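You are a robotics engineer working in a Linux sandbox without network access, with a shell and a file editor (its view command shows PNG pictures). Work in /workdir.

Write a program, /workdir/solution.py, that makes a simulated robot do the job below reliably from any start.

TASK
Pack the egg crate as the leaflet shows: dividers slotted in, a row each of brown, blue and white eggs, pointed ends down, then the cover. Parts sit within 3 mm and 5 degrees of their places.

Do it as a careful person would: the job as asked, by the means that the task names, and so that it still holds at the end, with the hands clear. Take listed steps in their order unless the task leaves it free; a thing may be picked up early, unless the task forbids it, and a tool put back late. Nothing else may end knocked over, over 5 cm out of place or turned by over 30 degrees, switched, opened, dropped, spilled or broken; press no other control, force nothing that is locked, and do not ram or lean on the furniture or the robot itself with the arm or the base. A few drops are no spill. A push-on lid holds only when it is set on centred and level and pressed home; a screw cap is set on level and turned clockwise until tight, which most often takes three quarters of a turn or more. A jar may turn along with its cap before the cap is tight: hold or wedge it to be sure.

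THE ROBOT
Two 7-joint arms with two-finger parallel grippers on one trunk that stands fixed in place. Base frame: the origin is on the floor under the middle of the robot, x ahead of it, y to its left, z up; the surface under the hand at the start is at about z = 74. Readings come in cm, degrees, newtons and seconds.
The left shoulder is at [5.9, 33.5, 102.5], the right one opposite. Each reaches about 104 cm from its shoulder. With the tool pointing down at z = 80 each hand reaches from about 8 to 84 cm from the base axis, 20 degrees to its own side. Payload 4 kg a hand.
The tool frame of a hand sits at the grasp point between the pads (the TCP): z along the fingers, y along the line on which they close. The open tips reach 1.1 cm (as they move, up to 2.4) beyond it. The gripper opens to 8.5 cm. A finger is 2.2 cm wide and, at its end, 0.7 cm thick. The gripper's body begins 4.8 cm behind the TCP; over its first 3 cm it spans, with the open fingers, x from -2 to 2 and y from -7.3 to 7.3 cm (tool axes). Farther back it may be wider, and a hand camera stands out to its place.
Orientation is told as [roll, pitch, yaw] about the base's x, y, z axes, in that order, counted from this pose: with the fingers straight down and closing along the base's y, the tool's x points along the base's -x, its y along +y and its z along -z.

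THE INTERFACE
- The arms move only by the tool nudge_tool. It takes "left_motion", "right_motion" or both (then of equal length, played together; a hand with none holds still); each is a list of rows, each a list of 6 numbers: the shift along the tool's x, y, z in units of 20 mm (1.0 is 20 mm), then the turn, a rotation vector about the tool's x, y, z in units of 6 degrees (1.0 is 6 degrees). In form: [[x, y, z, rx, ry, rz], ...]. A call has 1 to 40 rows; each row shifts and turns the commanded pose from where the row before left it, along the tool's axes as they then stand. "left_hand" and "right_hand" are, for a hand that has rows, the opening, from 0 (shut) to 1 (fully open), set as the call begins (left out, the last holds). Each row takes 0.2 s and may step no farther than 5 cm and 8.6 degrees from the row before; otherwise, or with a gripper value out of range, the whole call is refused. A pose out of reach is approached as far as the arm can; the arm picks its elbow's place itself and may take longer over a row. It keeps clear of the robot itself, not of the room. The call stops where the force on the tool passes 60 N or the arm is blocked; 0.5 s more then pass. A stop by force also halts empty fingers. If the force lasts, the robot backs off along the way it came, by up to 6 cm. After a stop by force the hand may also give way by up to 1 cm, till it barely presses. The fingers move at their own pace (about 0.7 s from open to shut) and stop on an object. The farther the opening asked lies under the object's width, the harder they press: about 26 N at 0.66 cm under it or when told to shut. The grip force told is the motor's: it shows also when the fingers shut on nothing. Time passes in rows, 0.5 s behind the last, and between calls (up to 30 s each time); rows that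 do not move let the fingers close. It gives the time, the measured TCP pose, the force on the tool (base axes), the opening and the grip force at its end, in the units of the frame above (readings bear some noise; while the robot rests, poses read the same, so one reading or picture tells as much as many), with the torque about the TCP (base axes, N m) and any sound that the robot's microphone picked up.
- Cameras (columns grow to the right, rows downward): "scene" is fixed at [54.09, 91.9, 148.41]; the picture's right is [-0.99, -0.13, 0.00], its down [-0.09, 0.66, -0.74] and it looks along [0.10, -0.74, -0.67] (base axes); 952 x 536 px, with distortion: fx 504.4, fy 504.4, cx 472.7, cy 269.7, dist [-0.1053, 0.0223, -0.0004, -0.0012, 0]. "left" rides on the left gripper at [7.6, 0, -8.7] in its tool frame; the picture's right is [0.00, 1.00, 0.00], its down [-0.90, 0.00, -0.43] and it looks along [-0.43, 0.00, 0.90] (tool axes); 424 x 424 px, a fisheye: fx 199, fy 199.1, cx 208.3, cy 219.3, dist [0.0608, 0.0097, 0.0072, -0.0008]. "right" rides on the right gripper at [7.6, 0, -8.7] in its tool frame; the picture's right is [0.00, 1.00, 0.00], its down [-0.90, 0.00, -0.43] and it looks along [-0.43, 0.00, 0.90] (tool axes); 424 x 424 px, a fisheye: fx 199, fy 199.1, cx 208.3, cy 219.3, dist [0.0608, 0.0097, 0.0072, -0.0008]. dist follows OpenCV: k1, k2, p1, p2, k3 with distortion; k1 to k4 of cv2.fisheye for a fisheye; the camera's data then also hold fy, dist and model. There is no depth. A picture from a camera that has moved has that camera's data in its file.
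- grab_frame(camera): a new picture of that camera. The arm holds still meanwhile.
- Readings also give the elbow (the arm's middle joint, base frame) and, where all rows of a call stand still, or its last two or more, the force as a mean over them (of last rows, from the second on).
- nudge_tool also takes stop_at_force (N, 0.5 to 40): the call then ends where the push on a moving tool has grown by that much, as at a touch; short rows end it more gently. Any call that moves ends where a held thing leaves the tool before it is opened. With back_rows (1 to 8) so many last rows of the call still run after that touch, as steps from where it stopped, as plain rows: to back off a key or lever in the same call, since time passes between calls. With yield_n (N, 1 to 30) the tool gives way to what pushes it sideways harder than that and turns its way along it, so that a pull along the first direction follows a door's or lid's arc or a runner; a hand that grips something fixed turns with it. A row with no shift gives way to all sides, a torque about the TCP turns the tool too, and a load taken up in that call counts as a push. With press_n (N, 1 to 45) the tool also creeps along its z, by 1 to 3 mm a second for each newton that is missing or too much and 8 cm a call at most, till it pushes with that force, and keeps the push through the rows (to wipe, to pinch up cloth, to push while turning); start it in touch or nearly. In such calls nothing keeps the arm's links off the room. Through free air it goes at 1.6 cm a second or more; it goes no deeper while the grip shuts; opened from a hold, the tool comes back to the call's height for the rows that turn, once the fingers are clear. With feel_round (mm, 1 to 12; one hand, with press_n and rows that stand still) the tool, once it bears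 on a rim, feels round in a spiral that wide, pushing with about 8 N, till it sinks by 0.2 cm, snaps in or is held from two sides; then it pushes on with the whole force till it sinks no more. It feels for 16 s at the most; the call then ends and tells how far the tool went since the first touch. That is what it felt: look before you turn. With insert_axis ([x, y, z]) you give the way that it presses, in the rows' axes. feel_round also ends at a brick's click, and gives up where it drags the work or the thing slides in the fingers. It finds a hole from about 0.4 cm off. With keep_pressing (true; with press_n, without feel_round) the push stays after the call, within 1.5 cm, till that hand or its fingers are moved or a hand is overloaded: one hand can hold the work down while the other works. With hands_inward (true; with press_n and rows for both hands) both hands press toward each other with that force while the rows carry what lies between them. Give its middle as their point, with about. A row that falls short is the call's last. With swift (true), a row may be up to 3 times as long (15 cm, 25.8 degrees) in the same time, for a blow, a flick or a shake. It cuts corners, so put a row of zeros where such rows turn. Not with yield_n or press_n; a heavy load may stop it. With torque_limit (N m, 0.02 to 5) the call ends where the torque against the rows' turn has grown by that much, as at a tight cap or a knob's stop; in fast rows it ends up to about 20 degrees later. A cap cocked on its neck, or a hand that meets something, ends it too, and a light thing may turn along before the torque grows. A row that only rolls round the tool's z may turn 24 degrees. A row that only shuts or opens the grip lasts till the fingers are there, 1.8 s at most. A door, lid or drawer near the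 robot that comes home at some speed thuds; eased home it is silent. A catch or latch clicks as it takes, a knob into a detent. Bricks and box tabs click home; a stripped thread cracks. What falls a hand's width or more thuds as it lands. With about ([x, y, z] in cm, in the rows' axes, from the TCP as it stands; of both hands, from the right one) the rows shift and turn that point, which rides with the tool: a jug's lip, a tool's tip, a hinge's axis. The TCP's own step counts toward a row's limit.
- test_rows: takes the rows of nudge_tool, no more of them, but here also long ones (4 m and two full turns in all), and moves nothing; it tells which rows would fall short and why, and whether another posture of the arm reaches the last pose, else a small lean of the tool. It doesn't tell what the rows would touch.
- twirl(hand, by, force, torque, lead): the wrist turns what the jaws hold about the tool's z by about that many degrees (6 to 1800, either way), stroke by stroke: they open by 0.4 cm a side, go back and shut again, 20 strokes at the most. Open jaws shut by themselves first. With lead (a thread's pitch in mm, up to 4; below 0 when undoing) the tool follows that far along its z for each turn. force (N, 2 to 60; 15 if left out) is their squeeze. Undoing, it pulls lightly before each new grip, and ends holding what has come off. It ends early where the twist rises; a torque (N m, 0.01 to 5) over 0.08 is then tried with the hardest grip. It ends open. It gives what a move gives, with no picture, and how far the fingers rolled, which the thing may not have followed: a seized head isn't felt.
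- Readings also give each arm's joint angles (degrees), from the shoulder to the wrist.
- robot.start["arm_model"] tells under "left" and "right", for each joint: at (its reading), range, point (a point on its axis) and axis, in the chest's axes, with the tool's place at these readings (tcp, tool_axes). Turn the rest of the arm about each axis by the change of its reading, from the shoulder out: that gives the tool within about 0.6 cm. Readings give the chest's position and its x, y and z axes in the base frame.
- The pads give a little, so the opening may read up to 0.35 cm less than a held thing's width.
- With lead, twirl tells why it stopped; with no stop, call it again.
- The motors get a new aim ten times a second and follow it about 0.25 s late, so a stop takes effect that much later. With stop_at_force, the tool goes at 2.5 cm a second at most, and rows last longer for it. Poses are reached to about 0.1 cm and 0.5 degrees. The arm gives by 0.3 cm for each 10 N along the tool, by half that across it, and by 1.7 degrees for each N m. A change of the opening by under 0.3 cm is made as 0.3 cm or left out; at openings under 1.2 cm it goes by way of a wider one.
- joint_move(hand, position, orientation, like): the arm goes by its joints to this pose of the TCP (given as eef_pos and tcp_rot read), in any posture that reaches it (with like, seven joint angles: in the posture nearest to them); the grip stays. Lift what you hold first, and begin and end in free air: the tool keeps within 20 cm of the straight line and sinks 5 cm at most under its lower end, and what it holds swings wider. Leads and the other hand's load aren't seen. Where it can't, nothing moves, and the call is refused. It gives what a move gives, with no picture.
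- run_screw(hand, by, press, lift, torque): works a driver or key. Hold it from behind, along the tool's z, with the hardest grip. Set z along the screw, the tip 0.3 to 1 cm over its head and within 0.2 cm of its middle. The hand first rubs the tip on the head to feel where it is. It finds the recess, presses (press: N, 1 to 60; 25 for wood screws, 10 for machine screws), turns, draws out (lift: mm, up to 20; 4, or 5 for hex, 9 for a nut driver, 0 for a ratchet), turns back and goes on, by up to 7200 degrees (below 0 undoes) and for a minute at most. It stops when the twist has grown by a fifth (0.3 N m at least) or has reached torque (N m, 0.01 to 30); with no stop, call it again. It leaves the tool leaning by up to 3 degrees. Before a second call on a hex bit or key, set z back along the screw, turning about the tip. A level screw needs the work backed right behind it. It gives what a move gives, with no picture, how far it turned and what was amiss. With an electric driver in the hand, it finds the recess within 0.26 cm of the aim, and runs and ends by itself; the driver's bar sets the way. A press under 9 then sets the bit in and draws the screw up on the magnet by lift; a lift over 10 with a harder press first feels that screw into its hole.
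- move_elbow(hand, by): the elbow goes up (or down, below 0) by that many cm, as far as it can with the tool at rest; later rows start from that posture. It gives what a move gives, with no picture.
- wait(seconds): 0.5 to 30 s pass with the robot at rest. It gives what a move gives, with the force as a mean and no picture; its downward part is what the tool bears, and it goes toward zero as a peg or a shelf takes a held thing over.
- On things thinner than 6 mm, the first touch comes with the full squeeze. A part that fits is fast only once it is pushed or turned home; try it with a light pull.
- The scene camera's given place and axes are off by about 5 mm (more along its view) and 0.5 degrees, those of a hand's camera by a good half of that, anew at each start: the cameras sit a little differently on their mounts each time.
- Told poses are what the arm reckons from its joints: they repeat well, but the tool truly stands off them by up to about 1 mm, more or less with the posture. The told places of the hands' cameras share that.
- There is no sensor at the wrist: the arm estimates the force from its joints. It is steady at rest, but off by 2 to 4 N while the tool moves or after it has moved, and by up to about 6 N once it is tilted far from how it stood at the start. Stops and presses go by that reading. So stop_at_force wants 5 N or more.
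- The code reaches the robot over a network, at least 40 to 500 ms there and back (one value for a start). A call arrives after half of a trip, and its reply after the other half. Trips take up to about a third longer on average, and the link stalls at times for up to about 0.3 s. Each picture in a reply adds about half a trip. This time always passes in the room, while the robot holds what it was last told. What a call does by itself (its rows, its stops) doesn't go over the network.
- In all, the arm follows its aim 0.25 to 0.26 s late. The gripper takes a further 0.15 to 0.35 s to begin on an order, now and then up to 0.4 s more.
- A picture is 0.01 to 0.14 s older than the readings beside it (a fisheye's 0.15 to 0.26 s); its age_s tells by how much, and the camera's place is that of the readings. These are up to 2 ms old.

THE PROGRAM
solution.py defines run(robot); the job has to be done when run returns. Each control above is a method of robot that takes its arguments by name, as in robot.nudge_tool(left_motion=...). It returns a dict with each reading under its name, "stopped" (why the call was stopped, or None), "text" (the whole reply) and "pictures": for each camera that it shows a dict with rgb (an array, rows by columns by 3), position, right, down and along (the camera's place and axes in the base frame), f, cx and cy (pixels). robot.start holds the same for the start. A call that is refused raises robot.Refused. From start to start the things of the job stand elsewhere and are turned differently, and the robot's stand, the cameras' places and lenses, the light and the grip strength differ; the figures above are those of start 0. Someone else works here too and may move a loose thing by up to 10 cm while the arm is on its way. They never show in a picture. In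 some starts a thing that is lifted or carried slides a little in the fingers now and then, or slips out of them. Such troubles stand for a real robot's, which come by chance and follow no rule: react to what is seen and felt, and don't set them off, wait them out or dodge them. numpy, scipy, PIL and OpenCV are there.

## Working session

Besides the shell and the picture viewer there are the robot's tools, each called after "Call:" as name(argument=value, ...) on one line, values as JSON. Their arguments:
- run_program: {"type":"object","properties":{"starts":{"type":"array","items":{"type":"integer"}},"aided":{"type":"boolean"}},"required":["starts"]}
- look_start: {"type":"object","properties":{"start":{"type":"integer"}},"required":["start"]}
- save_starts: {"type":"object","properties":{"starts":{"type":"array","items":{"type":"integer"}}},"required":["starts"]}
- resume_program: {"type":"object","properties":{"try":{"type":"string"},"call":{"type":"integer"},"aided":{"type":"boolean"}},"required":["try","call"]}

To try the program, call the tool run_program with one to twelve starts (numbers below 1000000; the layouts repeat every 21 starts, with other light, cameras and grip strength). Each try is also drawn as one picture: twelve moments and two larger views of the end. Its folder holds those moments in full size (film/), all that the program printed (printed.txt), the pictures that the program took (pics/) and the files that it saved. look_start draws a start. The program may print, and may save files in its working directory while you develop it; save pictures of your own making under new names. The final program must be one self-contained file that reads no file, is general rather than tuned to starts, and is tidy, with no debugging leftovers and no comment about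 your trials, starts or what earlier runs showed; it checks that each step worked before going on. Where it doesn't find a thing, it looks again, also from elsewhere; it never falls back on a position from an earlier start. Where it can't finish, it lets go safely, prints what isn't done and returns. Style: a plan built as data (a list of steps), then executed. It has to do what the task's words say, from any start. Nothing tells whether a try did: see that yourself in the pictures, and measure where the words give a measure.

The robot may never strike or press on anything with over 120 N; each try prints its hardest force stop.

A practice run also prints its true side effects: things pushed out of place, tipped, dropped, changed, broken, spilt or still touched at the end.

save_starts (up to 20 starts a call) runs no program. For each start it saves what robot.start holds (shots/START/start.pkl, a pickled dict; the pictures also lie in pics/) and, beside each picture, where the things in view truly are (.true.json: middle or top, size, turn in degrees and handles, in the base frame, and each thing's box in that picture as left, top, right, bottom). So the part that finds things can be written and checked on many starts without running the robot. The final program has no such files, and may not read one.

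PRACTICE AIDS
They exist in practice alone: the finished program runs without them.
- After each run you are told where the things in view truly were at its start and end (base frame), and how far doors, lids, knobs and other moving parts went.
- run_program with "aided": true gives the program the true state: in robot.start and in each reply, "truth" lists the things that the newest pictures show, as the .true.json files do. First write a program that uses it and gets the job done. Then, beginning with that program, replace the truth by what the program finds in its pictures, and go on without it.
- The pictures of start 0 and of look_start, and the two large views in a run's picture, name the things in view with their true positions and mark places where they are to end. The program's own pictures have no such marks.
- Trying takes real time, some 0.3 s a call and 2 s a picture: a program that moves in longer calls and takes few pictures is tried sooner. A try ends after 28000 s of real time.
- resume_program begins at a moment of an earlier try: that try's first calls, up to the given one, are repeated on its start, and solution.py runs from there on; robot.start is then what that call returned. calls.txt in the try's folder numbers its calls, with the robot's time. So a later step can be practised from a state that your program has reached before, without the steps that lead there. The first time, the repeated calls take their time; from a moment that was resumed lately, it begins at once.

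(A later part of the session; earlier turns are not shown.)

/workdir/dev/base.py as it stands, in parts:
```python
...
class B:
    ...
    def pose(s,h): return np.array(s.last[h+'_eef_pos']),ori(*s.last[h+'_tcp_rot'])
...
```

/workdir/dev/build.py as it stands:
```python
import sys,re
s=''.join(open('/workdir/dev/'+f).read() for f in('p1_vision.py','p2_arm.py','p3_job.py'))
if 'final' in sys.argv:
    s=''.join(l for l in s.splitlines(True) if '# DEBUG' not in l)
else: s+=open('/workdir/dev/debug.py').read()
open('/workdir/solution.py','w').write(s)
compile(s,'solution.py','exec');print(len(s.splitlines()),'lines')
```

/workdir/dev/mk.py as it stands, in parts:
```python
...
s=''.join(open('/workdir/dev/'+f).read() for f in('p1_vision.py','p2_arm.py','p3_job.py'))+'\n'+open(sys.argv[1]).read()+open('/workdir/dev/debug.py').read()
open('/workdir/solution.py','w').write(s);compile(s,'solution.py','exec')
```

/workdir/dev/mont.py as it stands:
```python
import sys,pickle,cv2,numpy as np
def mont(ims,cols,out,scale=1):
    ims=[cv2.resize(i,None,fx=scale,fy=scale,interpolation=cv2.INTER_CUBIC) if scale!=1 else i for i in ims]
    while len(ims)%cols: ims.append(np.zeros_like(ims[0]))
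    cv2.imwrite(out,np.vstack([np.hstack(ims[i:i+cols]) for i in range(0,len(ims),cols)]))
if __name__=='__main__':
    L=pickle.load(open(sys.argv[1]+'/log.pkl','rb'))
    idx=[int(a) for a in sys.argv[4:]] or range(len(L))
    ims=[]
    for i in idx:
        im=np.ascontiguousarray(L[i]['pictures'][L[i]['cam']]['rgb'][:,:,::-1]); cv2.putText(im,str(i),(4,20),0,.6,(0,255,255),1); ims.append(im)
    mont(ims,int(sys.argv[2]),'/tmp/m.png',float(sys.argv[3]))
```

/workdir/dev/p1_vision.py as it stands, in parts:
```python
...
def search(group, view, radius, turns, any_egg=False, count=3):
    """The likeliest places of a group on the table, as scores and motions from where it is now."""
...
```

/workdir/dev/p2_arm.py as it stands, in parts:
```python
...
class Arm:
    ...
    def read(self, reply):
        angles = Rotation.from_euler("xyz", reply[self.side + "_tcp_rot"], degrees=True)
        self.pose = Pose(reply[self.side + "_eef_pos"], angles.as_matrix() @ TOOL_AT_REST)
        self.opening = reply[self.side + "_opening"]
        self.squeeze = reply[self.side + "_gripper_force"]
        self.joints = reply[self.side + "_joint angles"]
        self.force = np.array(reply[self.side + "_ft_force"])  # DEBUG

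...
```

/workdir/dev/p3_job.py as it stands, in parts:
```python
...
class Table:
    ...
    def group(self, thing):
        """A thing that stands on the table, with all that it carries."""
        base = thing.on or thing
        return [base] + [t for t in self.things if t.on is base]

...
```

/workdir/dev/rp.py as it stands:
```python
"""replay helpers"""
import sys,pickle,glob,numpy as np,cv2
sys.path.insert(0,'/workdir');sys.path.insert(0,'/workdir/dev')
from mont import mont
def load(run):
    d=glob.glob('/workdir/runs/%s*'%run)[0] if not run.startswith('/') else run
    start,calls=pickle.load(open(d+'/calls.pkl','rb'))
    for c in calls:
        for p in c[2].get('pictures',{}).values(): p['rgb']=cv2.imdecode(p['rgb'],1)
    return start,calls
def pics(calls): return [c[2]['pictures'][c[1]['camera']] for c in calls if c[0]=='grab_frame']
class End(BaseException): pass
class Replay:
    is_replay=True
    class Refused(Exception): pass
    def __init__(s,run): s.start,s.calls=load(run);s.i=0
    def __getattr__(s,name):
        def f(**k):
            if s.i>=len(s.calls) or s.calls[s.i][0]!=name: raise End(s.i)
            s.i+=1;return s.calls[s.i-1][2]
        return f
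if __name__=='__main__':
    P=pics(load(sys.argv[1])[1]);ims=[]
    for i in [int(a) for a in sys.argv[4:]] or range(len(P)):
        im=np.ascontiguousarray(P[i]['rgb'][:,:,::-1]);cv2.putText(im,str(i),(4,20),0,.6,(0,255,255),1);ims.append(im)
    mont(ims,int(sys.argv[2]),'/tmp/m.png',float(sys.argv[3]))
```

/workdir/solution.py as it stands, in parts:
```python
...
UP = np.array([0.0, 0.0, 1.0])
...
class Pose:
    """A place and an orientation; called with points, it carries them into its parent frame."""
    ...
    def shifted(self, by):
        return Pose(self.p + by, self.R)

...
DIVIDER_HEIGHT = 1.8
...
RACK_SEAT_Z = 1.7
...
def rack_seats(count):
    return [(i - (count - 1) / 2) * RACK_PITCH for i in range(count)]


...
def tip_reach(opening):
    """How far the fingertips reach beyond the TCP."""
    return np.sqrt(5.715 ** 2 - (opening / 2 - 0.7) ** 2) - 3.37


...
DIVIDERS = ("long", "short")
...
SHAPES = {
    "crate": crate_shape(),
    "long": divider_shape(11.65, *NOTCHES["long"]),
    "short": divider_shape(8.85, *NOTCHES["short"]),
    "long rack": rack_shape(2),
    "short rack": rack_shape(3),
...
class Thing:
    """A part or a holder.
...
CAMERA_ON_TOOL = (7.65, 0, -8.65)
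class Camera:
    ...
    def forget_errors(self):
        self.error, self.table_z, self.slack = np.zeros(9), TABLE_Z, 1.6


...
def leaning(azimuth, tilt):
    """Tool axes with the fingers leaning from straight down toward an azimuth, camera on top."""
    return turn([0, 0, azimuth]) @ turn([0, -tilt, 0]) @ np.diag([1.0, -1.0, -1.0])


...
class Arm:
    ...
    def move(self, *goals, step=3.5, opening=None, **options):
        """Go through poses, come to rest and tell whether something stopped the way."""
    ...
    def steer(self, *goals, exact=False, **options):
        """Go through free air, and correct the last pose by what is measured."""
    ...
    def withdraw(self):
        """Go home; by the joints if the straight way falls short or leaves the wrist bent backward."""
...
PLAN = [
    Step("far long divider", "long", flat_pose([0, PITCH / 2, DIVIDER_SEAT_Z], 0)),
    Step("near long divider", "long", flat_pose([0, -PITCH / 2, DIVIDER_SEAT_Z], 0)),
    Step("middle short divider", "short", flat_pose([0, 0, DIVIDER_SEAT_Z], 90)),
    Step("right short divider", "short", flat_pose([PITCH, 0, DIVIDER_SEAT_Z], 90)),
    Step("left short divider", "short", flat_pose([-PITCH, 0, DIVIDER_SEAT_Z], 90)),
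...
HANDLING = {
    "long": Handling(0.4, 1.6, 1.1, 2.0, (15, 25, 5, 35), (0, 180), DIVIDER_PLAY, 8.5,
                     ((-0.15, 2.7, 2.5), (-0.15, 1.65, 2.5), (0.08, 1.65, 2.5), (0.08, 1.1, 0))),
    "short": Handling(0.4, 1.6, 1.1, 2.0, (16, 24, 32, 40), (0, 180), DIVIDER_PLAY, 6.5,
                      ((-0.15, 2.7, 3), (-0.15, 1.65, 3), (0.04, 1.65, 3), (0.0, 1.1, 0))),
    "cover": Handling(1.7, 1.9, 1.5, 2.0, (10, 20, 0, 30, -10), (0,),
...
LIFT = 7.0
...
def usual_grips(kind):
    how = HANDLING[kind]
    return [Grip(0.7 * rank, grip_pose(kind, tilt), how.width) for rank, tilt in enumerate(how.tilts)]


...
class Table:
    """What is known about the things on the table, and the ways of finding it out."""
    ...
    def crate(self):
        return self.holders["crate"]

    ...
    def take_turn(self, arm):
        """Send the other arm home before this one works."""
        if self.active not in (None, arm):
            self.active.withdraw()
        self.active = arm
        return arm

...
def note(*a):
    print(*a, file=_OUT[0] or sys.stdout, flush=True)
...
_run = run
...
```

View /workdir/runs/019_start108/film.png

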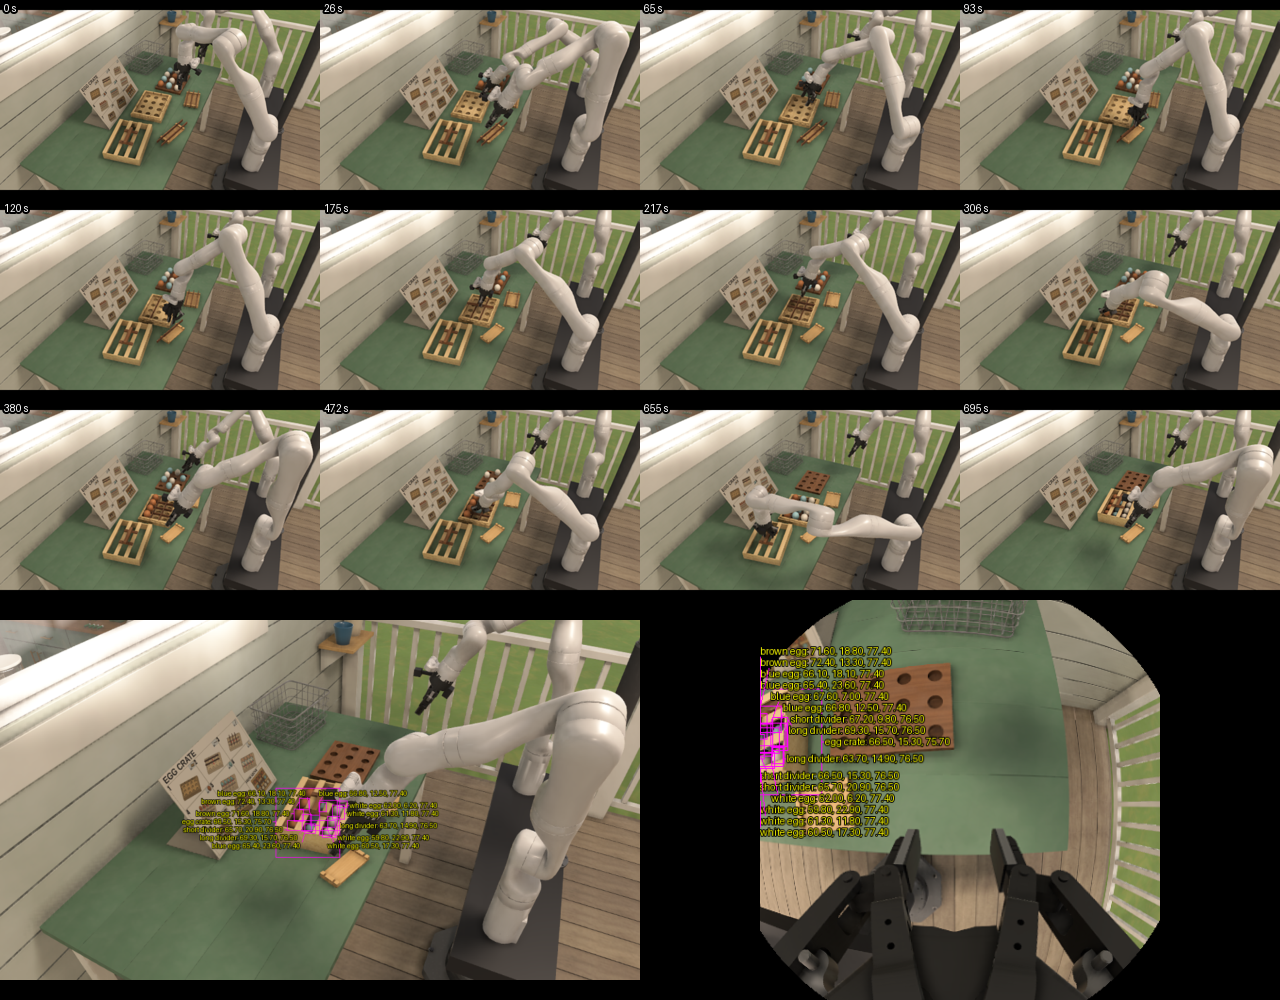

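```bash
cd /workdir; python3 - <<'E'
import pickle,numpy as np
s,c=pickle.load(open('runs/019_start108/calls.pkl','rb'))
for i,x in enumerate(c[:18]):
    r=x[2]
    if 'left_eef_pos' in r: print(i+1,x[0],r['t'],'L',r['left_eef_pos'],np.round(r['left_ft_force'],0),'R',r['right_eef_pos'],np.round(r['right_ft_force'],0))
    else: print(i+1,x[0],x[1])
E
sed -n 1,16p runs/019_start108/notes.txt | cut -c1-90 | grep -n "picture\|0.9[0-9]/"; grep -n "picture" runs/019_start108/notes.txt | head -6
cat > dev/tilts.py <<'E'
import sys;sys.path.insert(0,'/workdir/dev')
from rp import *
import importlib.util,pickle
from multiprocessing import Pool
def one(run):
    sp=importlib.util.spec_from_file_location('sol',glob.glob('/workdir/runs/%s'%run)[0]+'/solution.py');S=importlib.util.module_from_spec(sp);sp.loader.exec_module(S)
    S.note=lambda *a:None;rec=[];sw=S.Table.sits_well;R=Replay('/workdir/runs/'+run)
    def f(s,part,seat,views):
        r=sw(s,part,seat,views)
        if part.kind in S.EGG_COLOURS:
            truth=R.calls[R.i-1][2].get('truth') or []
            t=[t['tilt'] for t in truth if 'egg' in t['name'] and 'crate' not in t['name'] and np.linalg.norm(np.subtract(t['centre'],part.pose.p)[:2])<1.5]
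            rec.append((R.i,len(views),seat.p[:2],np.degrees((s.crate.pose.R.T@part.pose.R[:,2])[:2]),t[0] if t else None))
        return r
    S.Table.sits_well=f
    import io,contextlib
    try:
        with contextlib.redirect_stdout(io.StringIO()): S._run(R)
    except End: pass
    pickle.dump(rec,open('/tmp/tilts_%s.pkl'%run,'wb'));return run,R.i,len(R.calls),len(rec)
if __name__=='__main__':
    print(Pool(2).map(one,sys.argv[1:],1))
E
timeout 560 python3 dev/tilts.py 019_start113 019_start121 019_start106 019_start114 015_start11 015_start2 015_start4 015_start5
```

```text
1 nudge_tool 3.6 L [47.92, 42.07, 97.98] [ 1. -1.  0.] R [51.15, -18.43, 99.88] [-1.  0. -0.]
2 nudge_tool 7.2 L [48.02, 42.03, 97.97] [-1. -1. -1.] R [51.14, -18.44, 99.87] [-1.  1.  0.]
3 nudge_tool 10.8 L [48.02, 42.03, 97.96] [-1. -0. -1.] R [47.99, -31.96, 98.03] [-2.  3. -1.]
4 nudge_tool 14.4 L [48.01, 42.04, 97.96] [-0. -1. -1.] R [48.02, -31.92, 98.0] [-2.  1. -2.]
5 nudge_tool 16.2 L [48.98, 30.06, 97.95] [ 0. -0. -1.] R [48.01, -31.96, 98.02] [-2.  1. -2.]
6 grab_frame {'camera': 'left'}
7 nudge_tool 19.6 L [47.92, 42.08, 97.98] [ 1. -0. -0.] R [48.02, -31.93, 98.02] [-2.  2. -2.]
8 nudge_tool 21.8 L [47.94, 42.04, 97.99] [ 1.  0. -0.] R [48.97, -14.0, 97.99] [-1.  0. -2.]
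9 grab_frame {'camera': 'right'}
10 nudge_tool 26.4 L [47.94, 42.04, 97.99] [ 0.  0. -1.] R [66.97, 8.87, 84.97] [-0.  1. -3.]
11 grab_frame {'camera': 'right'}
12 nudge_tool 28.7 L [47.94, 42.03, 97.99] [ 0.  0. -1.] R [67.82, 10.96, 92.03] [ 0.  1. -2.]
13 grab_frame {'camera': 'right'}
14 nudge_tool 30.6 L [47.94, 42.04, 97.99] [ 0.  1. -1.] R [64.84, 6.01, 85.03] [-1.  0. -2.]
15 grab_frame {'camera': 'right'}
16 nudge_tool 32.7 L [47.94, 42.04, 97.99] [-0.  1. -1.] R [69.81, 12.0, 84.01] [-0. -0. -0.]
17 grab_frame {'camera': 'right'}
18 nudge_tool 35.6 L [47.94, 42.04, 97.99] [ 0.  1. -1.] R [70.27, 12.27, 97.99] [-1.  2. -2.]
1:  [picture 0 left call 6]
2:   agree crate <73.00 13.90 74.00 y-82.6 t0.0> 0.98/592 bare 0.00
5:   agree crate <73.00 13.90 74.00 y-82.6 t0.0> 0.98/594 bare 0.00
7:   agree cover <70.90 47.29 74.00 y-78.2 t0.0> 0.98/709 bare 0.00
10:   agree cover <70.90 47.28 74.00 y-78.2 t0.0> 0.98/709 bare 0.00
11:   agree cover <70.90 47.28 74.00 y-78.2 t0.0> 0.98/710 bare 0.00
1:  [picture 0 left call 6]
17:  [picture 1 right call 9]
28:  [picture 2 right call 11]
30:  [picture 3 right call 13]
32:  [picture 4 right call 15]
34:  [picture 5 right call 17]
[('019_start113', 396, 396, 24), ('019_start121', 396, 396, 27), ('019_start106', 500, 500, 73), ('019_start114', 397, 397, 37), ('015_start11', 400, 400, 33), ('015_start2', 438, 438, 27), ('015_start4', 368, 368, 24), ('015_start5', 364, 364, 24)]
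```

```bash
cd /workdir; python3 - <<'E'
import pickle,glob,numpy as np
np.set_printoptions(precision=1,suppress=True,linewidth=200)
for f in sorted(glob.glob('/tmp/tilts_*.pkl')):
    rec=pickle.load(open(f,'rb'));last=max(r[0] for r in rec if r[1]>1)
    R=[r for r in rec if r[0]==last];V=np.array([r[3] for r in R]);m=np.median(V,0)
    print(f[11:-4],'median',m,'\n   raw ',np.linalg.norm(V,axis=1),'\n   less',np.linalg.norm(V-m,axis=1), '\n   true '+str([r[4] for r in R]) if any(r[4] is not None for r in R) else '')
    if '113' in f or '121' in f: print(V.T)
E
```

```text
015_start11 median [-0.  -0.3] 
   raw  [1.3 1.9 1.2 2.  0.4 1.  0.3 0.2 1.  0.3 0.3 1. ] 
   less [1.  1.7 0.9 1.7 0.4 0.7 0.2 0.4 1.2 0.1 0.4 1.2] 
   true [0, None, 0, None, 0, 0, 0, 0, 0, 0, 0, 0]
015_start2 median [-0.4 -0.3] 
   raw  [0.6 1.6 0.4 1.  0.2 0.1 0.6 0.8 0.6 0.5 0.3 2.9] 
   less [0.2 1.1 0.2 1.3 0.3 0.5 0.2 0.4 0.3 0.6 0.2 2.8] 
   true [0, None, 0, None, 0, 0, 0, 0, 0, 0, 0, 3]
015_start4 median [-0.2 -0.5] 
   raw  [0.6 1.2 0.9 0.9 0.3 0.3 0.5 0.9 0.7 0.6 1.3 1.5] 
   less [0.  0.8 0.4 0.7 0.8 0.8 0.7 0.6 0.5 0.3 1.2 1.9] 
   true [0, None, 0, None, 0, 0, 0, 0, 0, 0, 0, 1]
015_start5 median [-0.4 -0.3] 
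   raw  [0.8 1.7 0.6 1.  0.3 1.5 0.6 0.3 0.5 1.4 2.  0.4] 
   less [0.5 1.2 0.1 0.8 0.7 1.6 0.7 0.6 0.5 1.7 2.3 0.5] 
   true [0, None, 0, None, 0, 2, 0, 0, 0, 0, 0, 0]
019_start106 median [ 1.  -0.6] 
   raw  [1.4 1.2 2.  1.7 1.3 1.2 0.5 0.8 0.4 0.8 1.5 1.6] 
   less [0.3 0.2 0.9 0.5 0.6 0.1 0.8 0.4 0.9 1.2 0.9 0.6] 
019_start113 median [ 0.9 -0.2] 
   raw  [2.3 1.9 1.2 2.7 1.1 1.8 0.8 1.  0.9 1.4 0.8 1. ] 
   less [1.8 1.5 0.8 2.2 0.2 1.5 0.3 0.1 1.  1.1 1.3 0.3] 
[[ 1.1  0.7  0.6  1.2  1.1  0.6  0.8  1.   0.5  1.1  0.1  1. ]
 [-2.  -1.8 -1.  -2.4 -0.1 -1.7  0.1 -0.4  0.7  0.8  0.8 -0. ]]
019_start114 median [ 0.2 -0.2] 
   raw  [2.  2.  1.3 2.4 0.2 0.7 0.2 1.7 0.9 0.7 1.6 2.3] 
   less [1.8 1.9 1.1 2.2 0.2 0.7 0.1 1.5 1.  0.9 1.6 2.6] 
019_start121 median [-0.6 -0.5] 
   raw  [1.  1.5 0.8 1.7 0.4 2.  0.6 0.3 1.1 1.2 0.7 1.9] 
   less [0.4 0.8 0.  0.9 0.4 1.2 0.4 0.7 0.3 0.7 1.1 1.3] 
[[-0.6 -0.9 -0.6 -1.4 -0.4 -1.6 -0.6 -0.3 -1.  -0.4 -0.3 -1.9]
 [-0.8 -1.2 -0.5 -0.9 -0.2 -1.1 -0.   0.2 -0.4 -1.1  0.6  0. ]]
```

```bash
cd /workdir; grep -n "hand over\|taker" runs/019_start1*/notes.txt | cut -c1-170; cat dev/mk.py; cat > dev/x_far.py <<'E'

def _push(job, thing, to_x, z, side=0.0):
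    arm = job.take_turn(job.arms["left"])
    away, axes = thing.pose.R[:, 1], leaning(thing.pose.yaw + 90, 30)
    p = Pose(thing.pose([side, -11.6, z]) - tip_reach(0) * axes[:, 2], axes)
    arm.steer(p.shifted(9 * UP), opening=0)
    arm.move(p, step=0.6, stop_at_force=8)
    arm.move(p.shifted(away * ((to_x - thing.pose.p[0]) / away[0] + 0.6)), step=0.5, stop_at_force=25)
    arm.move(arm.aim.shifted(-1.5 * away))
    arm.move(arm.aim.shifted(9 * UP))
    arm.withdraw()
    note("PUSHED", thing.kind)
_survey = Table.survey
def survey(s):
    _survey(s)
    rng = np.random.default_rng(int(s.arms["left"].robot.start["pictures"]["scene"]["rgb"].astype(int).sum()))
    _push(s, s.crate, rng.uniform(76, 78.5), 1.6)
    _push(s, s.holders["cover"], s.holders["cover"].pose.p[0] + rng.uniform(7, 10), 2.5)
    if rng.uniform() < 0.6:
        note("FRESH SURVEY")
        s.things, s.holders = [], {}
        for arm in s.arms.values():
            arm.camera.forget_errors(); arm.face_table = lambda: None
        _survey(s)
Table.survey = survey
del PLAN[2:17]
_hwp = holder_with_parts
def holder_with_parts(kind, pose):
    if kind == "short rack":
        holder = Thing(kind, pose)
        return [holder] + [Thing("short", pose @ Pose([0, y, RACK_SEAT_Z]), holder) for y in rack_seats(3)]
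    return _hwp(kind, pose)
E
python3 dev/mk.py dev/x_far.py; wc -l solution.py
```

```text
"""build a test program: mk.py file (file defines run)"""
import sys
s=''.join(open('/workdir/dev/'+f).read() for f in('p1_vision.py','p2_arm.py','p3_job.py'))+'\n'+open(sys.argv[1]).read()+open('/workdir/dev/debug.py').read()
open('/workdir/solution.py','w').write(s);compile(s,'solution.py','exec')
1838 solution.py
```

Call:
run_program(starts=[0,3,9,17], aided=true)

```text
start 0: the program ran to its end; ended at 350 s after 186 calls; force stops 0; side effects: none; picture: runs/020_start0/film.png
truly, at the start (base frame, cm): egg crate middle [70.8, 15.0, 75.7], turned -101.0 degrees; long divider middle [48.8, 28.7, 75.7], turned -67.0 degrees; long divider middle [51.9, 30.0, 75.7], turned -67.0 degrees; short divider middle [49.4, -10.1, 75.7], turned -91.0 degrees; short divider middle [52.8, -10.1, 75.7], turned -91.0 degrees; short divider middle [56.2, -10.2, 75.7], turned -91.0 degrees; white egg middle [70.5, -29.6, 77.4], turned -98.0 degrees; white egg middle [66.8, -9.7, 77.4], turned -98.0 degrees; white egg middle [77.7, -24.1, 77.4], turned -98.0 degrees; white egg middle [72.3, -16.9, 77.4], turned -98.0 degrees; blue egg middle [65.1, -22.4, 77.4], turned -98.0 degrees; blue egg middle [76.9, -30.4, 77.4], turned -98.0 degrees; blue egg middle [73.1, -10.5, 77.4], turned -98.0 degrees; blue egg middle [78.6, -17.7, 77.4], turned -98.0 degrees; brown egg middle [71.4, -23.2, 77.4], turned -98.0 degrees; brown egg middle [65.9, -16.0, 77.4], turned -98.0 degrees
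truly, at the end (base frame, cm): egg crate middle [69.8, 15.0, 75.7], turned -105.0 degrees; long divider middle [67.1, 15.7, 76.5], turned -105.0 degrees; long divider middle [72.5, 14.3, 76.5], turned -105.0 degrees; short divider middle [49.4, -10.1, 75.7], turned -91.0 degrees; short divider middle [52.8, -10.1, 75.7], turned -91.0 degrees; short divider middle [56.2, -10.2, 75.7], turned -91.0 degrees; white egg middle [70.5, -29.6, 77.4], turned -98.0 degrees; white egg middle [66.8, -9.7, 77.4], turned -98.0 degrees; white egg middle [77.7, -24.1, 77.4], turned -98.0 degrees; white egg middle [72.3, -16.9, 77.4], turned -98.0 degrees; blue egg middle [65.1, -22.4, 77.4], turned -98.0 degrees; blue egg middle [76.9, -30.4, 77.4], turned -98.0 degrees; blue egg middle [73.1, -10.5, 77.4], turned -98.0 degrees; blue egg middle [78.6, -17.7, 77.4], turned -98.0 degrees; brown egg middle [71.4, -23.2, 77.4], turned -98.0 degrees; brown egg middle [65.9, -16.0, 77.4], turned -98.0 degrees

start 3: the program ran to its end; ended at 561 s after 265 calls; force stops 0; side effects: none; picture: runs/020_start3/film.png
truly, at the start (base frame, cm): egg crate middle [72.8, 13.6, 75.7], turned -82.0 degrees; long divider middle [49.7, 30.5, 75.7], turned -107.0 degrees; long divider middle [52.9, 29.5, 75.7], turned -107.0 degrees; short divider middle [47.5, -4.9, 75.7], turned -79.0 degrees; short divider middle [50.9, -4.2, 75.7], turned -79.0 degrees; short divider middle [54.2, -3.6, 75.7], turned -79.0 degrees; white egg middle [71.1, -28.1, 77.4], turned -88.0 degrees; white egg middle [63.9, -9.1, 77.4], turned -88.0 degrees; white egg middle [77.3, -21.4, 77.4], turned -88.0 degrees; white egg middle [70.6, -15.3, 77.4], turned -88.0 degrees; blue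 egg middle [64.5, -21.9, 77.4], turned -88.0 degrees; blue egg middle [77.5, -27.8, 77.4], turned -88.0 degrees; blue egg middle [70.3, -8.9, 77.4], turned -88.0 degrees; blue egg middle [77.0, -15.0, 77.4], turned -88.0 degrees; brown egg middle [70.9, -21.7, 77.4], turned -88.0 degrees; brown egg middle [64.2, -15.5, 77.4], turned -88.0 degrees
truly, at the end (base frame, cm): egg crate middle [77.9, 14.3, 75.7], turned -82.0 degrees; long divider middle [50.0, 30.6, 75.7], turned -106.0 degrees; long divider middle [53.2, 29.7, 75.7], turned -105.0 degrees; short divider middle [47.5, -4.9, 75.7], turned -79.0 degrees; short divider middle [50.9, -4.2, 75.7], turned -79.0 degrees; short divider middle [54.2, -3.6, 75.7], turned -79.0 degrees; white egg middle [71.1, -28.1, 77.4], turned -88.0 degrees; white egg middle [63.9, -9.1, 77.4], turned -88.0 degrees; white egg middle [77.3, -21.4, 77.4], turned -88.0 degrees; white egg middle [70.6, -15.3, 77.4], turned -88.0 degrees; blue egg middle [64.5, -21.9, 77.4], turned -88.0 degrees; blue egg middle [77.5, -27.8, 77.4], turned -88.0 degrees; blue egg middle [70.3, -8.9, 77.4], turned -88.0 degrees; blue egg middle [77.0, -15.0, 77.4], turned -88.0 degrees; brown egg middle [70.9, -21.7, 77.4], turned -88.0 degrees; brown egg middle [64.2, -15.5, 77.4], turned -88.0 degrees
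Not done: far long divider, near long divider, cover

start 9: the program ran to its end; ended at 345 s after 185 calls; force stops 0; side effects: none; picture: runs/020_start9/film.png
truly, at the start (base frame, cm): egg crate middle [68.3, 14.3, 75.7], turned -89.0 degrees; long divider middle [45.4, 29.9, 75.7], turned -89.0 degrees; long divider middle [48.8, 30.0, 75.7], turned -89.0 degrees; short divider middle [45.2, -9.3, 75.7], turned -90.0 degrees; short divider middle [48.6, -9.3, 75.7], turned -90.0 degrees; short divider middle [52.0, -9.3, 75.7], turned -90.0 degrees; white egg middle [70.3, -25.3, 77.4], turned -84.0 degrees; white egg middle [62.0, -6.9, 77.4], turned -84.0 degrees; white egg middle [76.0, -18.3, 77.4], turned -84.0 degrees; white egg middle [69.0, -12.6, 77.4], turned -84.0 degrees; blue egg middle [63.3, -19.6, 77.4], turned -84.0 degrees; blue egg middle [76.7, -24.7, 77.4], turned -84.0 degrees; blue egg middle [68.4, -6.2, 77.4], turned -84.0 degrees; blue egg middle [75.4, -12.0, 77.4], turned -84.0 degrees; brown egg middle [69.6, -19.0, 77.4], turned -84.0 degrees; brown egg middle [62.6, -13.2, 77.4], turned -84.0 degrees
truly, at the end (base frame, cm): egg crate middle [70.6, 14.3, 75.7], turned -92.0 degrees; long divider middle [67.8, 14.4, 76.5], turned -92.0 degrees; long divider middle [73.4, 14.2, 76.5], turned -92.0 degrees; short divider middle [45.2, -9.3, 75.7], turned -90.0 degrees; short divider middle [48.6, -9.3, 75.7], turned -90.0 degrees; short divider middle [52.0, -9.3, 75.7], turned -90.0 degrees; white egg middle [70.3, -25.3, 77.4], turned -84.0 degrees; white egg middle [62.0, -6.9, 77.4], turned -84.0 degrees; white egg middle [76.0, -18.3, 77.4], turned -84.0 degrees; white egg middle [69.0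, -12.6, 77.4], turned -84.0 degrees; blue egg middle [63.3, -19.6, 77.4], turned -84.0 degrees; blue egg middle [76.7, -24.7, 77.4], turned -84.0 degrees; blue egg middle [68.4, -6.2, 77.4], turned -84.0 degrees; blue egg middle [75.4, -12.0, 77.4], turned -84.0 degrees; brown egg middle [69.6, -19.0, 77.4], turned -84.0 degrees; brown egg middle [62.6, -13.2, 77.4], turned -84.0 degrees

start 17: the program ran to its end; ended at 348 s after 172 calls; force stops 0; side effects: none; picture: runs/020_start17/film.png
truly, at the start (base frame, cm): egg crate middle [73.9, 15.0, 75.7], turned -87.0 degrees; long divider middle [48.8, 34.1, 75.7], turned -107.0 degrees; long divider middle [52.1, 33.2, 75.7], turned -107.0 degrees; short divider middle [45.2, 1.4, 75.7], turned -91.0 degrees; short divider middle [48.6, 1.3, 75.7], turned -91.0 degrees; short divider middle [52.0, 1.3, 75.7], turned -91.0 degrees; white egg middle [68.9, -24.4, 77.4], turned -95.0 degrees; white egg middle [64.1, -4.8, 77.4], turned -95.0 degrees; white egg middle [75.8, -18.6, 77.4], turned -95.0 degrees; white egg middle [69.9, -11.7, 77.4], turned -95.0 degrees; blue egg middle [63.0, -17.5, 77.4], turned -95.0 degrees; blue egg middle [75.3, -24.9, 77.4], turned -95.0 degrees; blue egg middle [70.5, -5.3, 77.4], turned -95.0 degrees; blue egg middle [76.3, -12.2, 77.4], turned -95.0 degrees; brown egg middle [69.4, -18.0, 77.4], turned -95.0 degrees; brown egg middle [63.6, -11.1, 77.4], turned -95.0 degrees
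truly, at the end (base frame, cm): egg crate middle [71.9, 14.7, 75.7], turned -89.0 degrees; long divider middle [74.7, 14.8, 76.5], turned 91.0 degrees; long divider middle [69.1, 14.7, 76.5], turned 91.0 degrees; short divider middle [45.2, 1.4, 75.7], turned -91.0 degrees; short divider middle [48.6, 1.3, 75.7], turned -91.0 degrees; short divider middle [52.0, 1.3, 75.7], turned -91.0 degrees; white egg middle [68.9, -24.4, 77.4], turned -95.0 degrees; white egg middle [64.1, -4.8, 77.4], turned -95.0 degrees; white egg middle [75.8, -18.6, 77.4], turned -95.0 degrees; white egg middle [69.9, -11.7, 77.4], turned -95.0 degrees; blue egg middle [63.0, -17.5, 77.4], turned -95.0 degrees; blue egg middle [75.3, -24.9, 77.4], turned -95.0 degrees; blue egg middle [70.5, -5.3, 77.4], turned -95.0 degrees; blue egg middle [76.3, -12.2, 77.4], turned -95.0 degrees; brown egg middle [69.4, -18.0, 77.4], turned -95.0 degrees; brown egg middle [63.6, -11.1, 77.4], turned -95.0 degrees
```

```bash
cd /workdir; for s in 0 3 9 17; do echo == $s; grep -n "PRINT\|!!\|PUSHED\|FRESH\|calibrated\|sits cover\|option" runs/020_start$s/notes.txt | cut -c1-170 | uniq -f2 | head -24; done
```

```text
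== 0
38:calibrated right [ 0.09 -0.15 -0.18  0.42 -0.14 -0.19 -0.68 -0.45 -1.81] <70.84 14.91 74.03 y-101.5 t0.0> [0.94 0.96 0.94 0.96 0.97] [0.03 0.03 0.02 0.02 0.01]
59:calibrated left [ 0.34 -0.15 -0.37  0.33  0.18  0.22 -0.37  0.65 -1.14] <70.78 14.99 73.98 y-101.6 t0.0> [0.94 0.96 0.94 0.96 0.97 0.94] [0.03 0.02 0.03 0.02 0.02 0.02
60:PUSHED crate
100:calibrated right [ 0.13 -0.15 -0.18  0.28  0.01 -0.09 -0.53  0.21 -1.25] <76.54 13.77 74.02 y-101.5 t0.0> [0.93 0.96 0.92 0.96 0.95] [0.   0.02 0.02 0.02 0.04]
117:calibrated left [ 0.46 -0.1  -0.47  0.26  0.18  0.17  0.11  1.53 -0.63] <76.46 13.83 73.97 y-101.5 t0.0> [0.94 0.98 0.95 0.97 0.97 0.9 ] [0.01 0.03 0.03 0.01 0.02 0.0
137:   option 7.35 left turn 0 grip 0.0 <-0.60 -0.00 1.73 y0.0 t165.0> (2.0, True) <51.53 30.96 77.43 y-66.9 t165.0>
159:   option 5.86 left turn 0 grip 0.0 <-0.60 -0.00 1.73 y0.0 t165.0> (2.0, True) <48.52 29.23 77.40 y-67.3 t165.0>
208:   option 5.83 left turn 0 grip 2.8 <0.41 0.00 8.00 y0.0 t170.0> (3.5999999999999996, True) <76.30 45.62 81.97 y-93.1 t170.0>
223:   sits cover <0.01 0.00 -0.01 y-0.0 t0.2> 0.73/452
231:   sits cover <0.08 -0.04 0.02 y-0.2 t0.7> 0.82/1559
232:PRINT The crate is packed.
== 3
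38:calibrated right [ 0.1  -0.28 -0.18  0.    0.23  0.09 -0.56 -0.17 -1.98] <72.87 13.62 74.05 y-82.2 t0.0> [0.95 0.95 0.95 0.96 0.96] [0.01 0.01 0.02 0.02 0.01]
51:calibrated left [ 0.11 -0.34  0.4   0.03 -0.24  0.34 -0.49 -0.72 -2.21] <72.90 13.59 74.02 y-82.3 t0.0> [0.94 0.94 0.92 0.94 0.93 0.95] [0.01 0.01 0.04 0.   0.03 0.03]
52:PUSHED crate
92:calibrated right [ 0.09 -0.28 -0.19 -0.04  0.05  0.12 -0.46 -0.85 -1.78] <77.97 14.30 74.03 y-82.4 t0.0> [0.95 0.95 0.96 0.97 0.96] [0.03 0.02 0.01 0.   0.01]
105:calibrated left [-0.02 -0.22  0.21 -0.32 -0.8   0.18  0.32 -3.69  0.05] <78.01 14.30 74.04 y-82.2 t0.0> [0.95 0.95 0.93 0.96 0.96 0.94] [0.   0.01 0.   0.02 0.01 0.02
107:   option 9.66 left turn 180 grip 2.1 <-1.33 -0.00 1.73 y0.0 t145.0> (2.0, True) <49.38 29.33 77.43 y73.5 t145.0>
118:PRINT far long divider: it has shifted in the fingers
128:   option 9.65 left turn 180 grip 2.1 <-1.33 -0.00 1.73 y0.0 t145.0> (2.0, True) <49.42 29.26 77.47 y73.0 t145.0>
139:PRINT far long divider: it has shifted in the fingers
149:   option 9.63 left turn 180 grip 2.1 <-1.33 -0.00 1.73 y0.0 t145.0> (2.0, True) <49.67 29.18 77.47 y71.0 t145.0>
160:PRINT far long divider: it has shifted in the fingers
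167:   !! call 131 t=263.5 stopped: stopped in row 12 (left hand): the force on the tool changed by as much as was asked; the commanded pose now lies on the row's line, a
171:   option 9.65 left turn 180 grip 2.1 <-1.33 -0.00 1.73 y0.0 t145.0> (2.0, True) <49.64 29.31 77.47 y72.4 t145.0>
182:PRINT far long divider: it has shifted in the fingers
192:   option 9.64 left turn 180 grip 2.1 <-1.33 -0.00 1.73 y0.0 t145.0> (2.0, True) <49.68 29.33 77.47 y72.0 t145.0>
203:PRINT far long divider: it has shifted in the fingers
213:   option 9.65 left turn 180 grip 2.1 <-1.33 -0.00 1.73 y0.0 t145.0> (2.0, True) <49.67 29.29 77.47 y72.4 t145.0>
228:PRINT far long divider: it has shifted in the fingers
238:   option 9.68 left turn 180 grip 2.1 <-1.33 -0.00 1.73 y0.0 t145.0> (2.0, True) <49.32 29.46 77.47 y74.9 t145.0>
249:PRINT far long divider: it has shifted in the fingers
259:   option 9.67 left turn 180 grip 2.1 <-1.33 -0.00 1.73 y0.0 t145.0> (2.0, True) <49.37 29.45 77.47 y74.8 t145.0>
270:PRINT far long divider: it has shifted in the fingers
280:   option 9.67 left turn 180 grip 2.1 <-1.33 -0.00 1.73 y0.0 t145.0> (2.0, True) <49.50 29.41 77.47 y74.5 t145.0>
291:PRINT far long divider: it has shifted in the fingers
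== 9
38:calibrated right [ 0.14  0.26  0.58  0.23  0.01 -0.06 -1.13 -0.22 -1.79] <68.43 14.36 73.98 y-88.8 t0.0> [0.94 0.94 0.95 0.95 0.95] [0.02 0.01 0.04 0.03 0.03]
73:calibrated left [-0.47  0.27 -0.63  0.16 -0.6  -0.08 -0.04 -2.   -1.57] <68.32 14.32 73.97 y-88.5 t0.0> [0.94 0.96 0.93 0.95 0.95 0.94] [0.01 0.01 0.03 0.03 0.02 0.01]
74:PUSHED crate
114:calibrated right [ 0.16  0.28  0.58  0.32  0.01  0.02 -1.13 -0.03 -1.6 ] <77.51 14.58 73.94 y-89.0 t0.0> [0.95 0.93 0.95 0.95 0.96] [0.   0.01 0.05 0.03 0.06]
143:calibrated left [-0.28  0.31 -0.69 -0.11  0.13 -0.13  0.18  2.02 -0.37] <77.40 14.58 73.98 y-88.6 t0.0> [0.88 0.93 0.94 0.88 0.96 0.88] [0.03 0.01 0.02 0.01 0.01 0.02
154:   option 8.04 left turn 0 grip 0.7 <-0.98 -0.00 1.77 y0.0 t155.0> (2.0, True) <49.26 30.36 77.47 y-89.0 t155.0>
176:   option 5.86 left turn 0 grip 0.0 <-0.60 -0.00 1.73 y0.0 t165.0> (2.0, True) <45.35 30.52 77.41 y-88.7 t165.0>
234:   option 4.35 left turn 0 grip 1.4 <0.00 0.00 7.84 y0.0 t180.0> (3.5999999999999996, True) <74.77 49.04 81.82 y-83.6 t180.0>
253:   sits cover <0.03 0.01 0.07 y-0.1 t0.2> 0.67/296
261:   sits cover <0.13 0.04 0.01 y0.1 t0.9> 0.83/1490
262:PRINT The crate is packed.
== 17
38:calibrated right [-0.   -0.03  0.27  0.22 -0.34 -0.05 -0.54 -0.5  -1.82] <73.94 14.97 74.09 y-86.9 t0.0> [0.96 0.95 0.95 0.93 0.93] [0.02 0.02 0.02 0.02 0.03]
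51:calibrated left [-0.3  -0.27 -0.11  0.1  -0.82 -0.31 -0.33 -3.44 -1.74] <73.90 14.92 74.01 y-86.7 t0.0> [0.94 0.97 0.94 0.96 0.97 0.95] [0.02 0.01 0.02 0.02 0.01 0.  ]
52:PUSHED crate
55:   option 6.83 left turn 180 grip 0.7 <-0.98 -0.00 1.77 y0.0 t155.0> (2.0, True) <48.52 32.95 77.47 y73.3 t155.0>
80:PRINT far long divider: its seat is out of reach
99:   option 7.37 left turn 0 grip 0.7 <-0.98 -0.00 1.77 y0.0 t155.0> (2.0, True) <48.55 33.14 77.48 y73.3 t155.0>
121:   option 6.15 left turn 180 grip 0.0 <-0.60 -0.00 1.73 y0.0 t165.0> (2.0, True) <51.97 32.53 77.44 y73.2 t165.0>
152:   option 2.40 left turn 0 grip 0.7 <-0.80 0.00 8.08 y0.0 t160.0> (3.5999999999999996, True) <69.22 45.61 82.08 y-85.9 t160.0>
159:PRINT cover: it has been moved
179:   option 2.51 left turn 0 grip 0.0 <-0.41 0.00 8.00 y0.0 t170.0> (3.5999999999999996, True) <73.88 45.92 82.01 y-85.6 t170.0>
194:   sits cover <-0.00 -0.01 0.02 y0.1 t0.2> 0.74/285
202:   sits cover <-0.02 -0.03 0.03 y0.3 t0.4> 0.84/1541
203:PRINT The crate is packed.
```

```bash
cd /workdir; sed -n 105,128p runs/020_start3/notes.txt | cut -c1-170; python3 - <<'E'
import pickle,numpy as np
s,c=pickle.load(open('runs/020_start3/calls.pkl','rb'))
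import re
L=open('runs/020_start3/notes.txt').read().split('\n')
n=int(re.search(r'call (\d+)',[l for l in L[107:120] if 'picture' in l][0]).group(1))
for i in range(n-2,n+12):
    x=c[i];r=x[2]
    if 'left_eef_pos' in r: print(i+1,len(x[1].get('left_motion',[])),r['left_eef_pos'],r['left_tcp_rot'],r['left_joint angles'],r['text'].split('\n')[0][:80] if not r['text'].startswith('t:') else '')
    else: print(i+1,'pic')
E
```

```text
calibrated left [-0.02 -0.22  0.21 -0.32 -0.8   0.18  0.32 -3.69  0.05] <78.01 14.30 74.04 y-82.2 t0.0> [0.95 0.95 0.93 0.96 0.96 0.94] [0.   0.01 0.   0.02 0.01 0.02]
STEP far long divider
   option 9.66 left turn 180 grip 2.1 <-1.33 -0.00 1.73 y0.0 t145.0> (2.0, True) <49.38 29.33 77.43 y73.5 t145.0>
  [picture 26 left call 76]
   agree long rack <51.32 29.94 74.04 y-107.2 t0.0> 0.70/272 bare 0.00
   overhang in rack 0.04
   on edge 6.7
   measure long <49.72 30.49 75.74 y72.9 t0.0> 0.38/109 True
   hold 0.4 34.3 [0.  0.6 0.5]
   hold 0.4 34.5 [-0.6  2.7 -0.2]
   hold 0.4 34.7 [-2.1 -0.2 -0.7]
  [picture 27 left call 84]
   overhang 1.19
PRINT far long divider: it has shifted in the fingers
STEP far long divider
   hold 0.4 34.7 [-2.1 -0.2 -0.7]
   rest 2.3 <0.00 -1.70 1.70 y0.0 t0.0>
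   hold 0.4 34.5 [-0.4  3.4 -0.1]
  [picture 28 left call 87]
   agree long rack <51.43 30.03 74.04 y-107.0 t0.0> 0.87/188 bare 0.00
   back down [-0.03  0.07 -0.04] [-2.1 -0.1  3.5]
   hold 0.4 34.1 [-2.1 -0.1  3.5]
STEP far long divider
   option 9.65 left turn 180 grip 2.1 <-1.33 -0.00 1.73 y0.0 t145.0> (2.0, True) <49.42 29.26 77.47 y73.0 t145.0>
75 26 [49.55, 29.32, 84.35] [-0.1, 34.9, -106.7] [48.8, 40.7, 30.9, 108.3, 22.7, 42.2, -114.7] 
76 pic
77 4 [49.46, 29.22, 80.02] [-0.1, 34.8, -107.2] [48.7, 46.2, 30.7, 109.7, 22.2, 36.0, -117.0] 
78 3 [49.33, 29.19, 80.03] [0.0, 35.3, -107.1] [49.4, 46.4, 31.1, 109.9, 22.3, 36.0, -117.7] 
79 8 [49.35, 29.17, 77.52] [0.0, 35.3, -107.1] [49.3, 49.9, 30.9, 110.0, 21.7, 32.9, -118.9] 
80 5 [49.36, 29.16, 77.53] [0.0, 35.3, -107.1] [49.3, 49.9, 30.9, 110.0, 21.7, 32.9, -118.9] 
81 5 [49.28, 29.17, 78.98] [0.0, 35.3, -107.1] [49.5, 47.9, 31.2, 110.0, 21.9, 34.7, -118.0] 
82 5 [49.33, 29.13, 84.53] [0.0, 35.3, -107.1] [49.5, 40.4, 30.8, 108.8, 23.6, 42.2, -115.7] 
83 24 [79.46, 24.4, 85.36] [-0.1, 34.8, 97.9] [-3.9, 73.4, 18.7, 23.9, 127.2, -86.9, -83.7] 
84 pic
85 4 [79.45, 24.44, 87.99] [-0.1, 34.8, 98.0] [-4.2, 72.4, 19.2, 21.1, 127.0, -89.7, -86.1] 
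86 13 [50.11, 31.65, 84.58] [-0.2, 34.5, 72.8] [-7.4, 45.1, 16.7, 91.4, 140.2, -74.3, -29.9] 
87 pic
88 12 [50.24, 31.85, 80.38] [-0.2, 34.5, 72.9] [-8.0, 49.5, 16.0, 92.0, 138.4, -70.4, -26.7] 
```

```bash
cd /workdir; python3 dev/rp.py 020_start3 2 1.3 26 27
```

```text
(no output)
```

View /tmp/m.png

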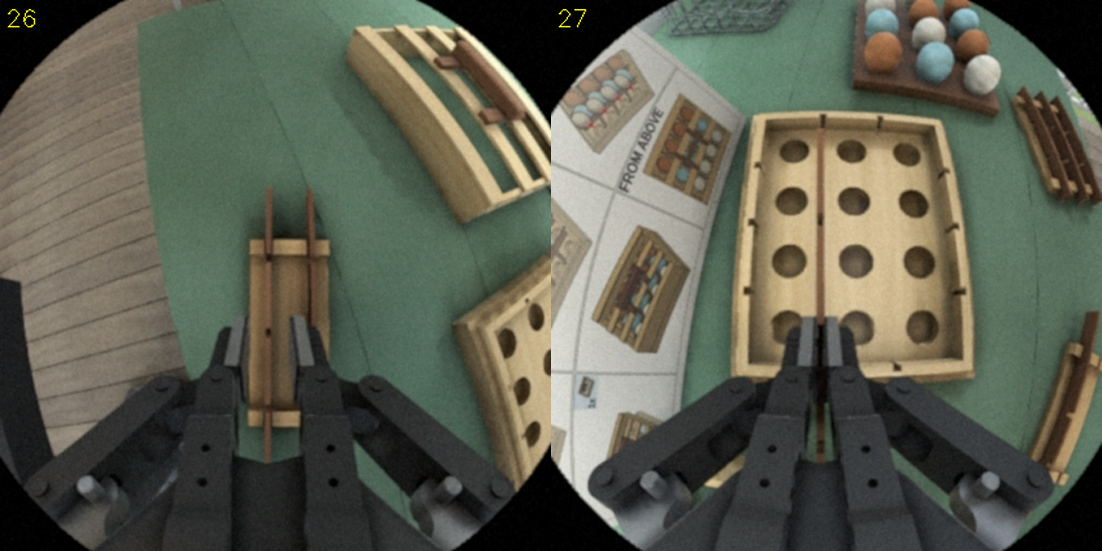

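```bash
cd /workdir; python3 dev/build.py; python3 - <<'E'
import sys;sys.path.insert(0,'.')
from solution import *
for k in DIVIDERS:
    for t,g in zip(HANDLING[k].tilts,usual_grips(k)):
        c=g.pose(CAMERA_ON_TOOL);e=SHAPES[k].high.max(0)
        x=e[0]+(e[0]-c[0])*(LIFT+DIVIDER_HEIGHT)/(c[2]-e[2])
        print(k,t,c,'hit %.1f'%(x-HANDLING[k].back), 'scale %.2f'%(1+(LIFT+DIVIDER_HEIGHT)/(c[2]-e[2])),'wall hides beyond %.1f'%0)
E
grep -h "^   overhang [-0-9i]" runs/019*/notes.txt | awk '{print $2}' | sort -n | awk '{a[NR]=$1} END{print NR, a[1],a[2],a[3],a[int(NR/2)],a[NR-3],a[NR-2],a[NR-1],a[NR]}'; grep -B8 -A3 "shifted" runs/019_start121/notes.txt | cut -c1-150
```

```text
1805 lines
long 15 [ 4.55  0.   12.06] hit 8.7 scale 1.79 wall hides beyond 0.0
long 25 [ 2.3   0.   12.84] hit 10.0 scale 1.74 wall hides beyond 0.0
long 5 [ 6.66  0.   10.89] hit 7.5 scale 1.88 wall hides beyond 0.0
long 35 [-0.03  0.   13.21] hit 11.5 scale 1.72 wall hides beyond 0.0
short 16 [ 4.33  0.   12.16] hit 5.9 scale 1.78 wall hides beyond 0.0
short 24 [ 2.53  0.   12.78] hit 7.0 scale 1.74 wall hides beyond 0.0
short 32 [ 0.67  0.   13.14] hit 8.2 scale 1.72 wall hides beyond 0.0
short 40 [-1.19  0.   13.23] hit 9.5 scale 1.71 wall hides beyond 0.0
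122 -0.97 -0.20 -0.15 in 0.04 0.07 0.08 0.15
   overhang in rack 0.02
   on edge 6.1
   measure long <45.44 33.05 75.69 y-90.3 t0.0> 0.68/119 True
   hold 0.39 23.2 [ 2.1 -1.5  1.3]
   hold 0.39 23.3 [ 1.  -1.6 -0.1]
   hold 0.39 23.4 [ 1.3 -0.3 -0.2]
  [picture 14 left call 42]
   overhang -0.97
PRINT far long divider: it has shifted in the fingers
STEP far long divider
   hold 0.39 23.4 [ 1.3 -0.3 -0.2]
   rest 2.7 <0.00 -1.70 1.70 y0.0 t0.0>
```

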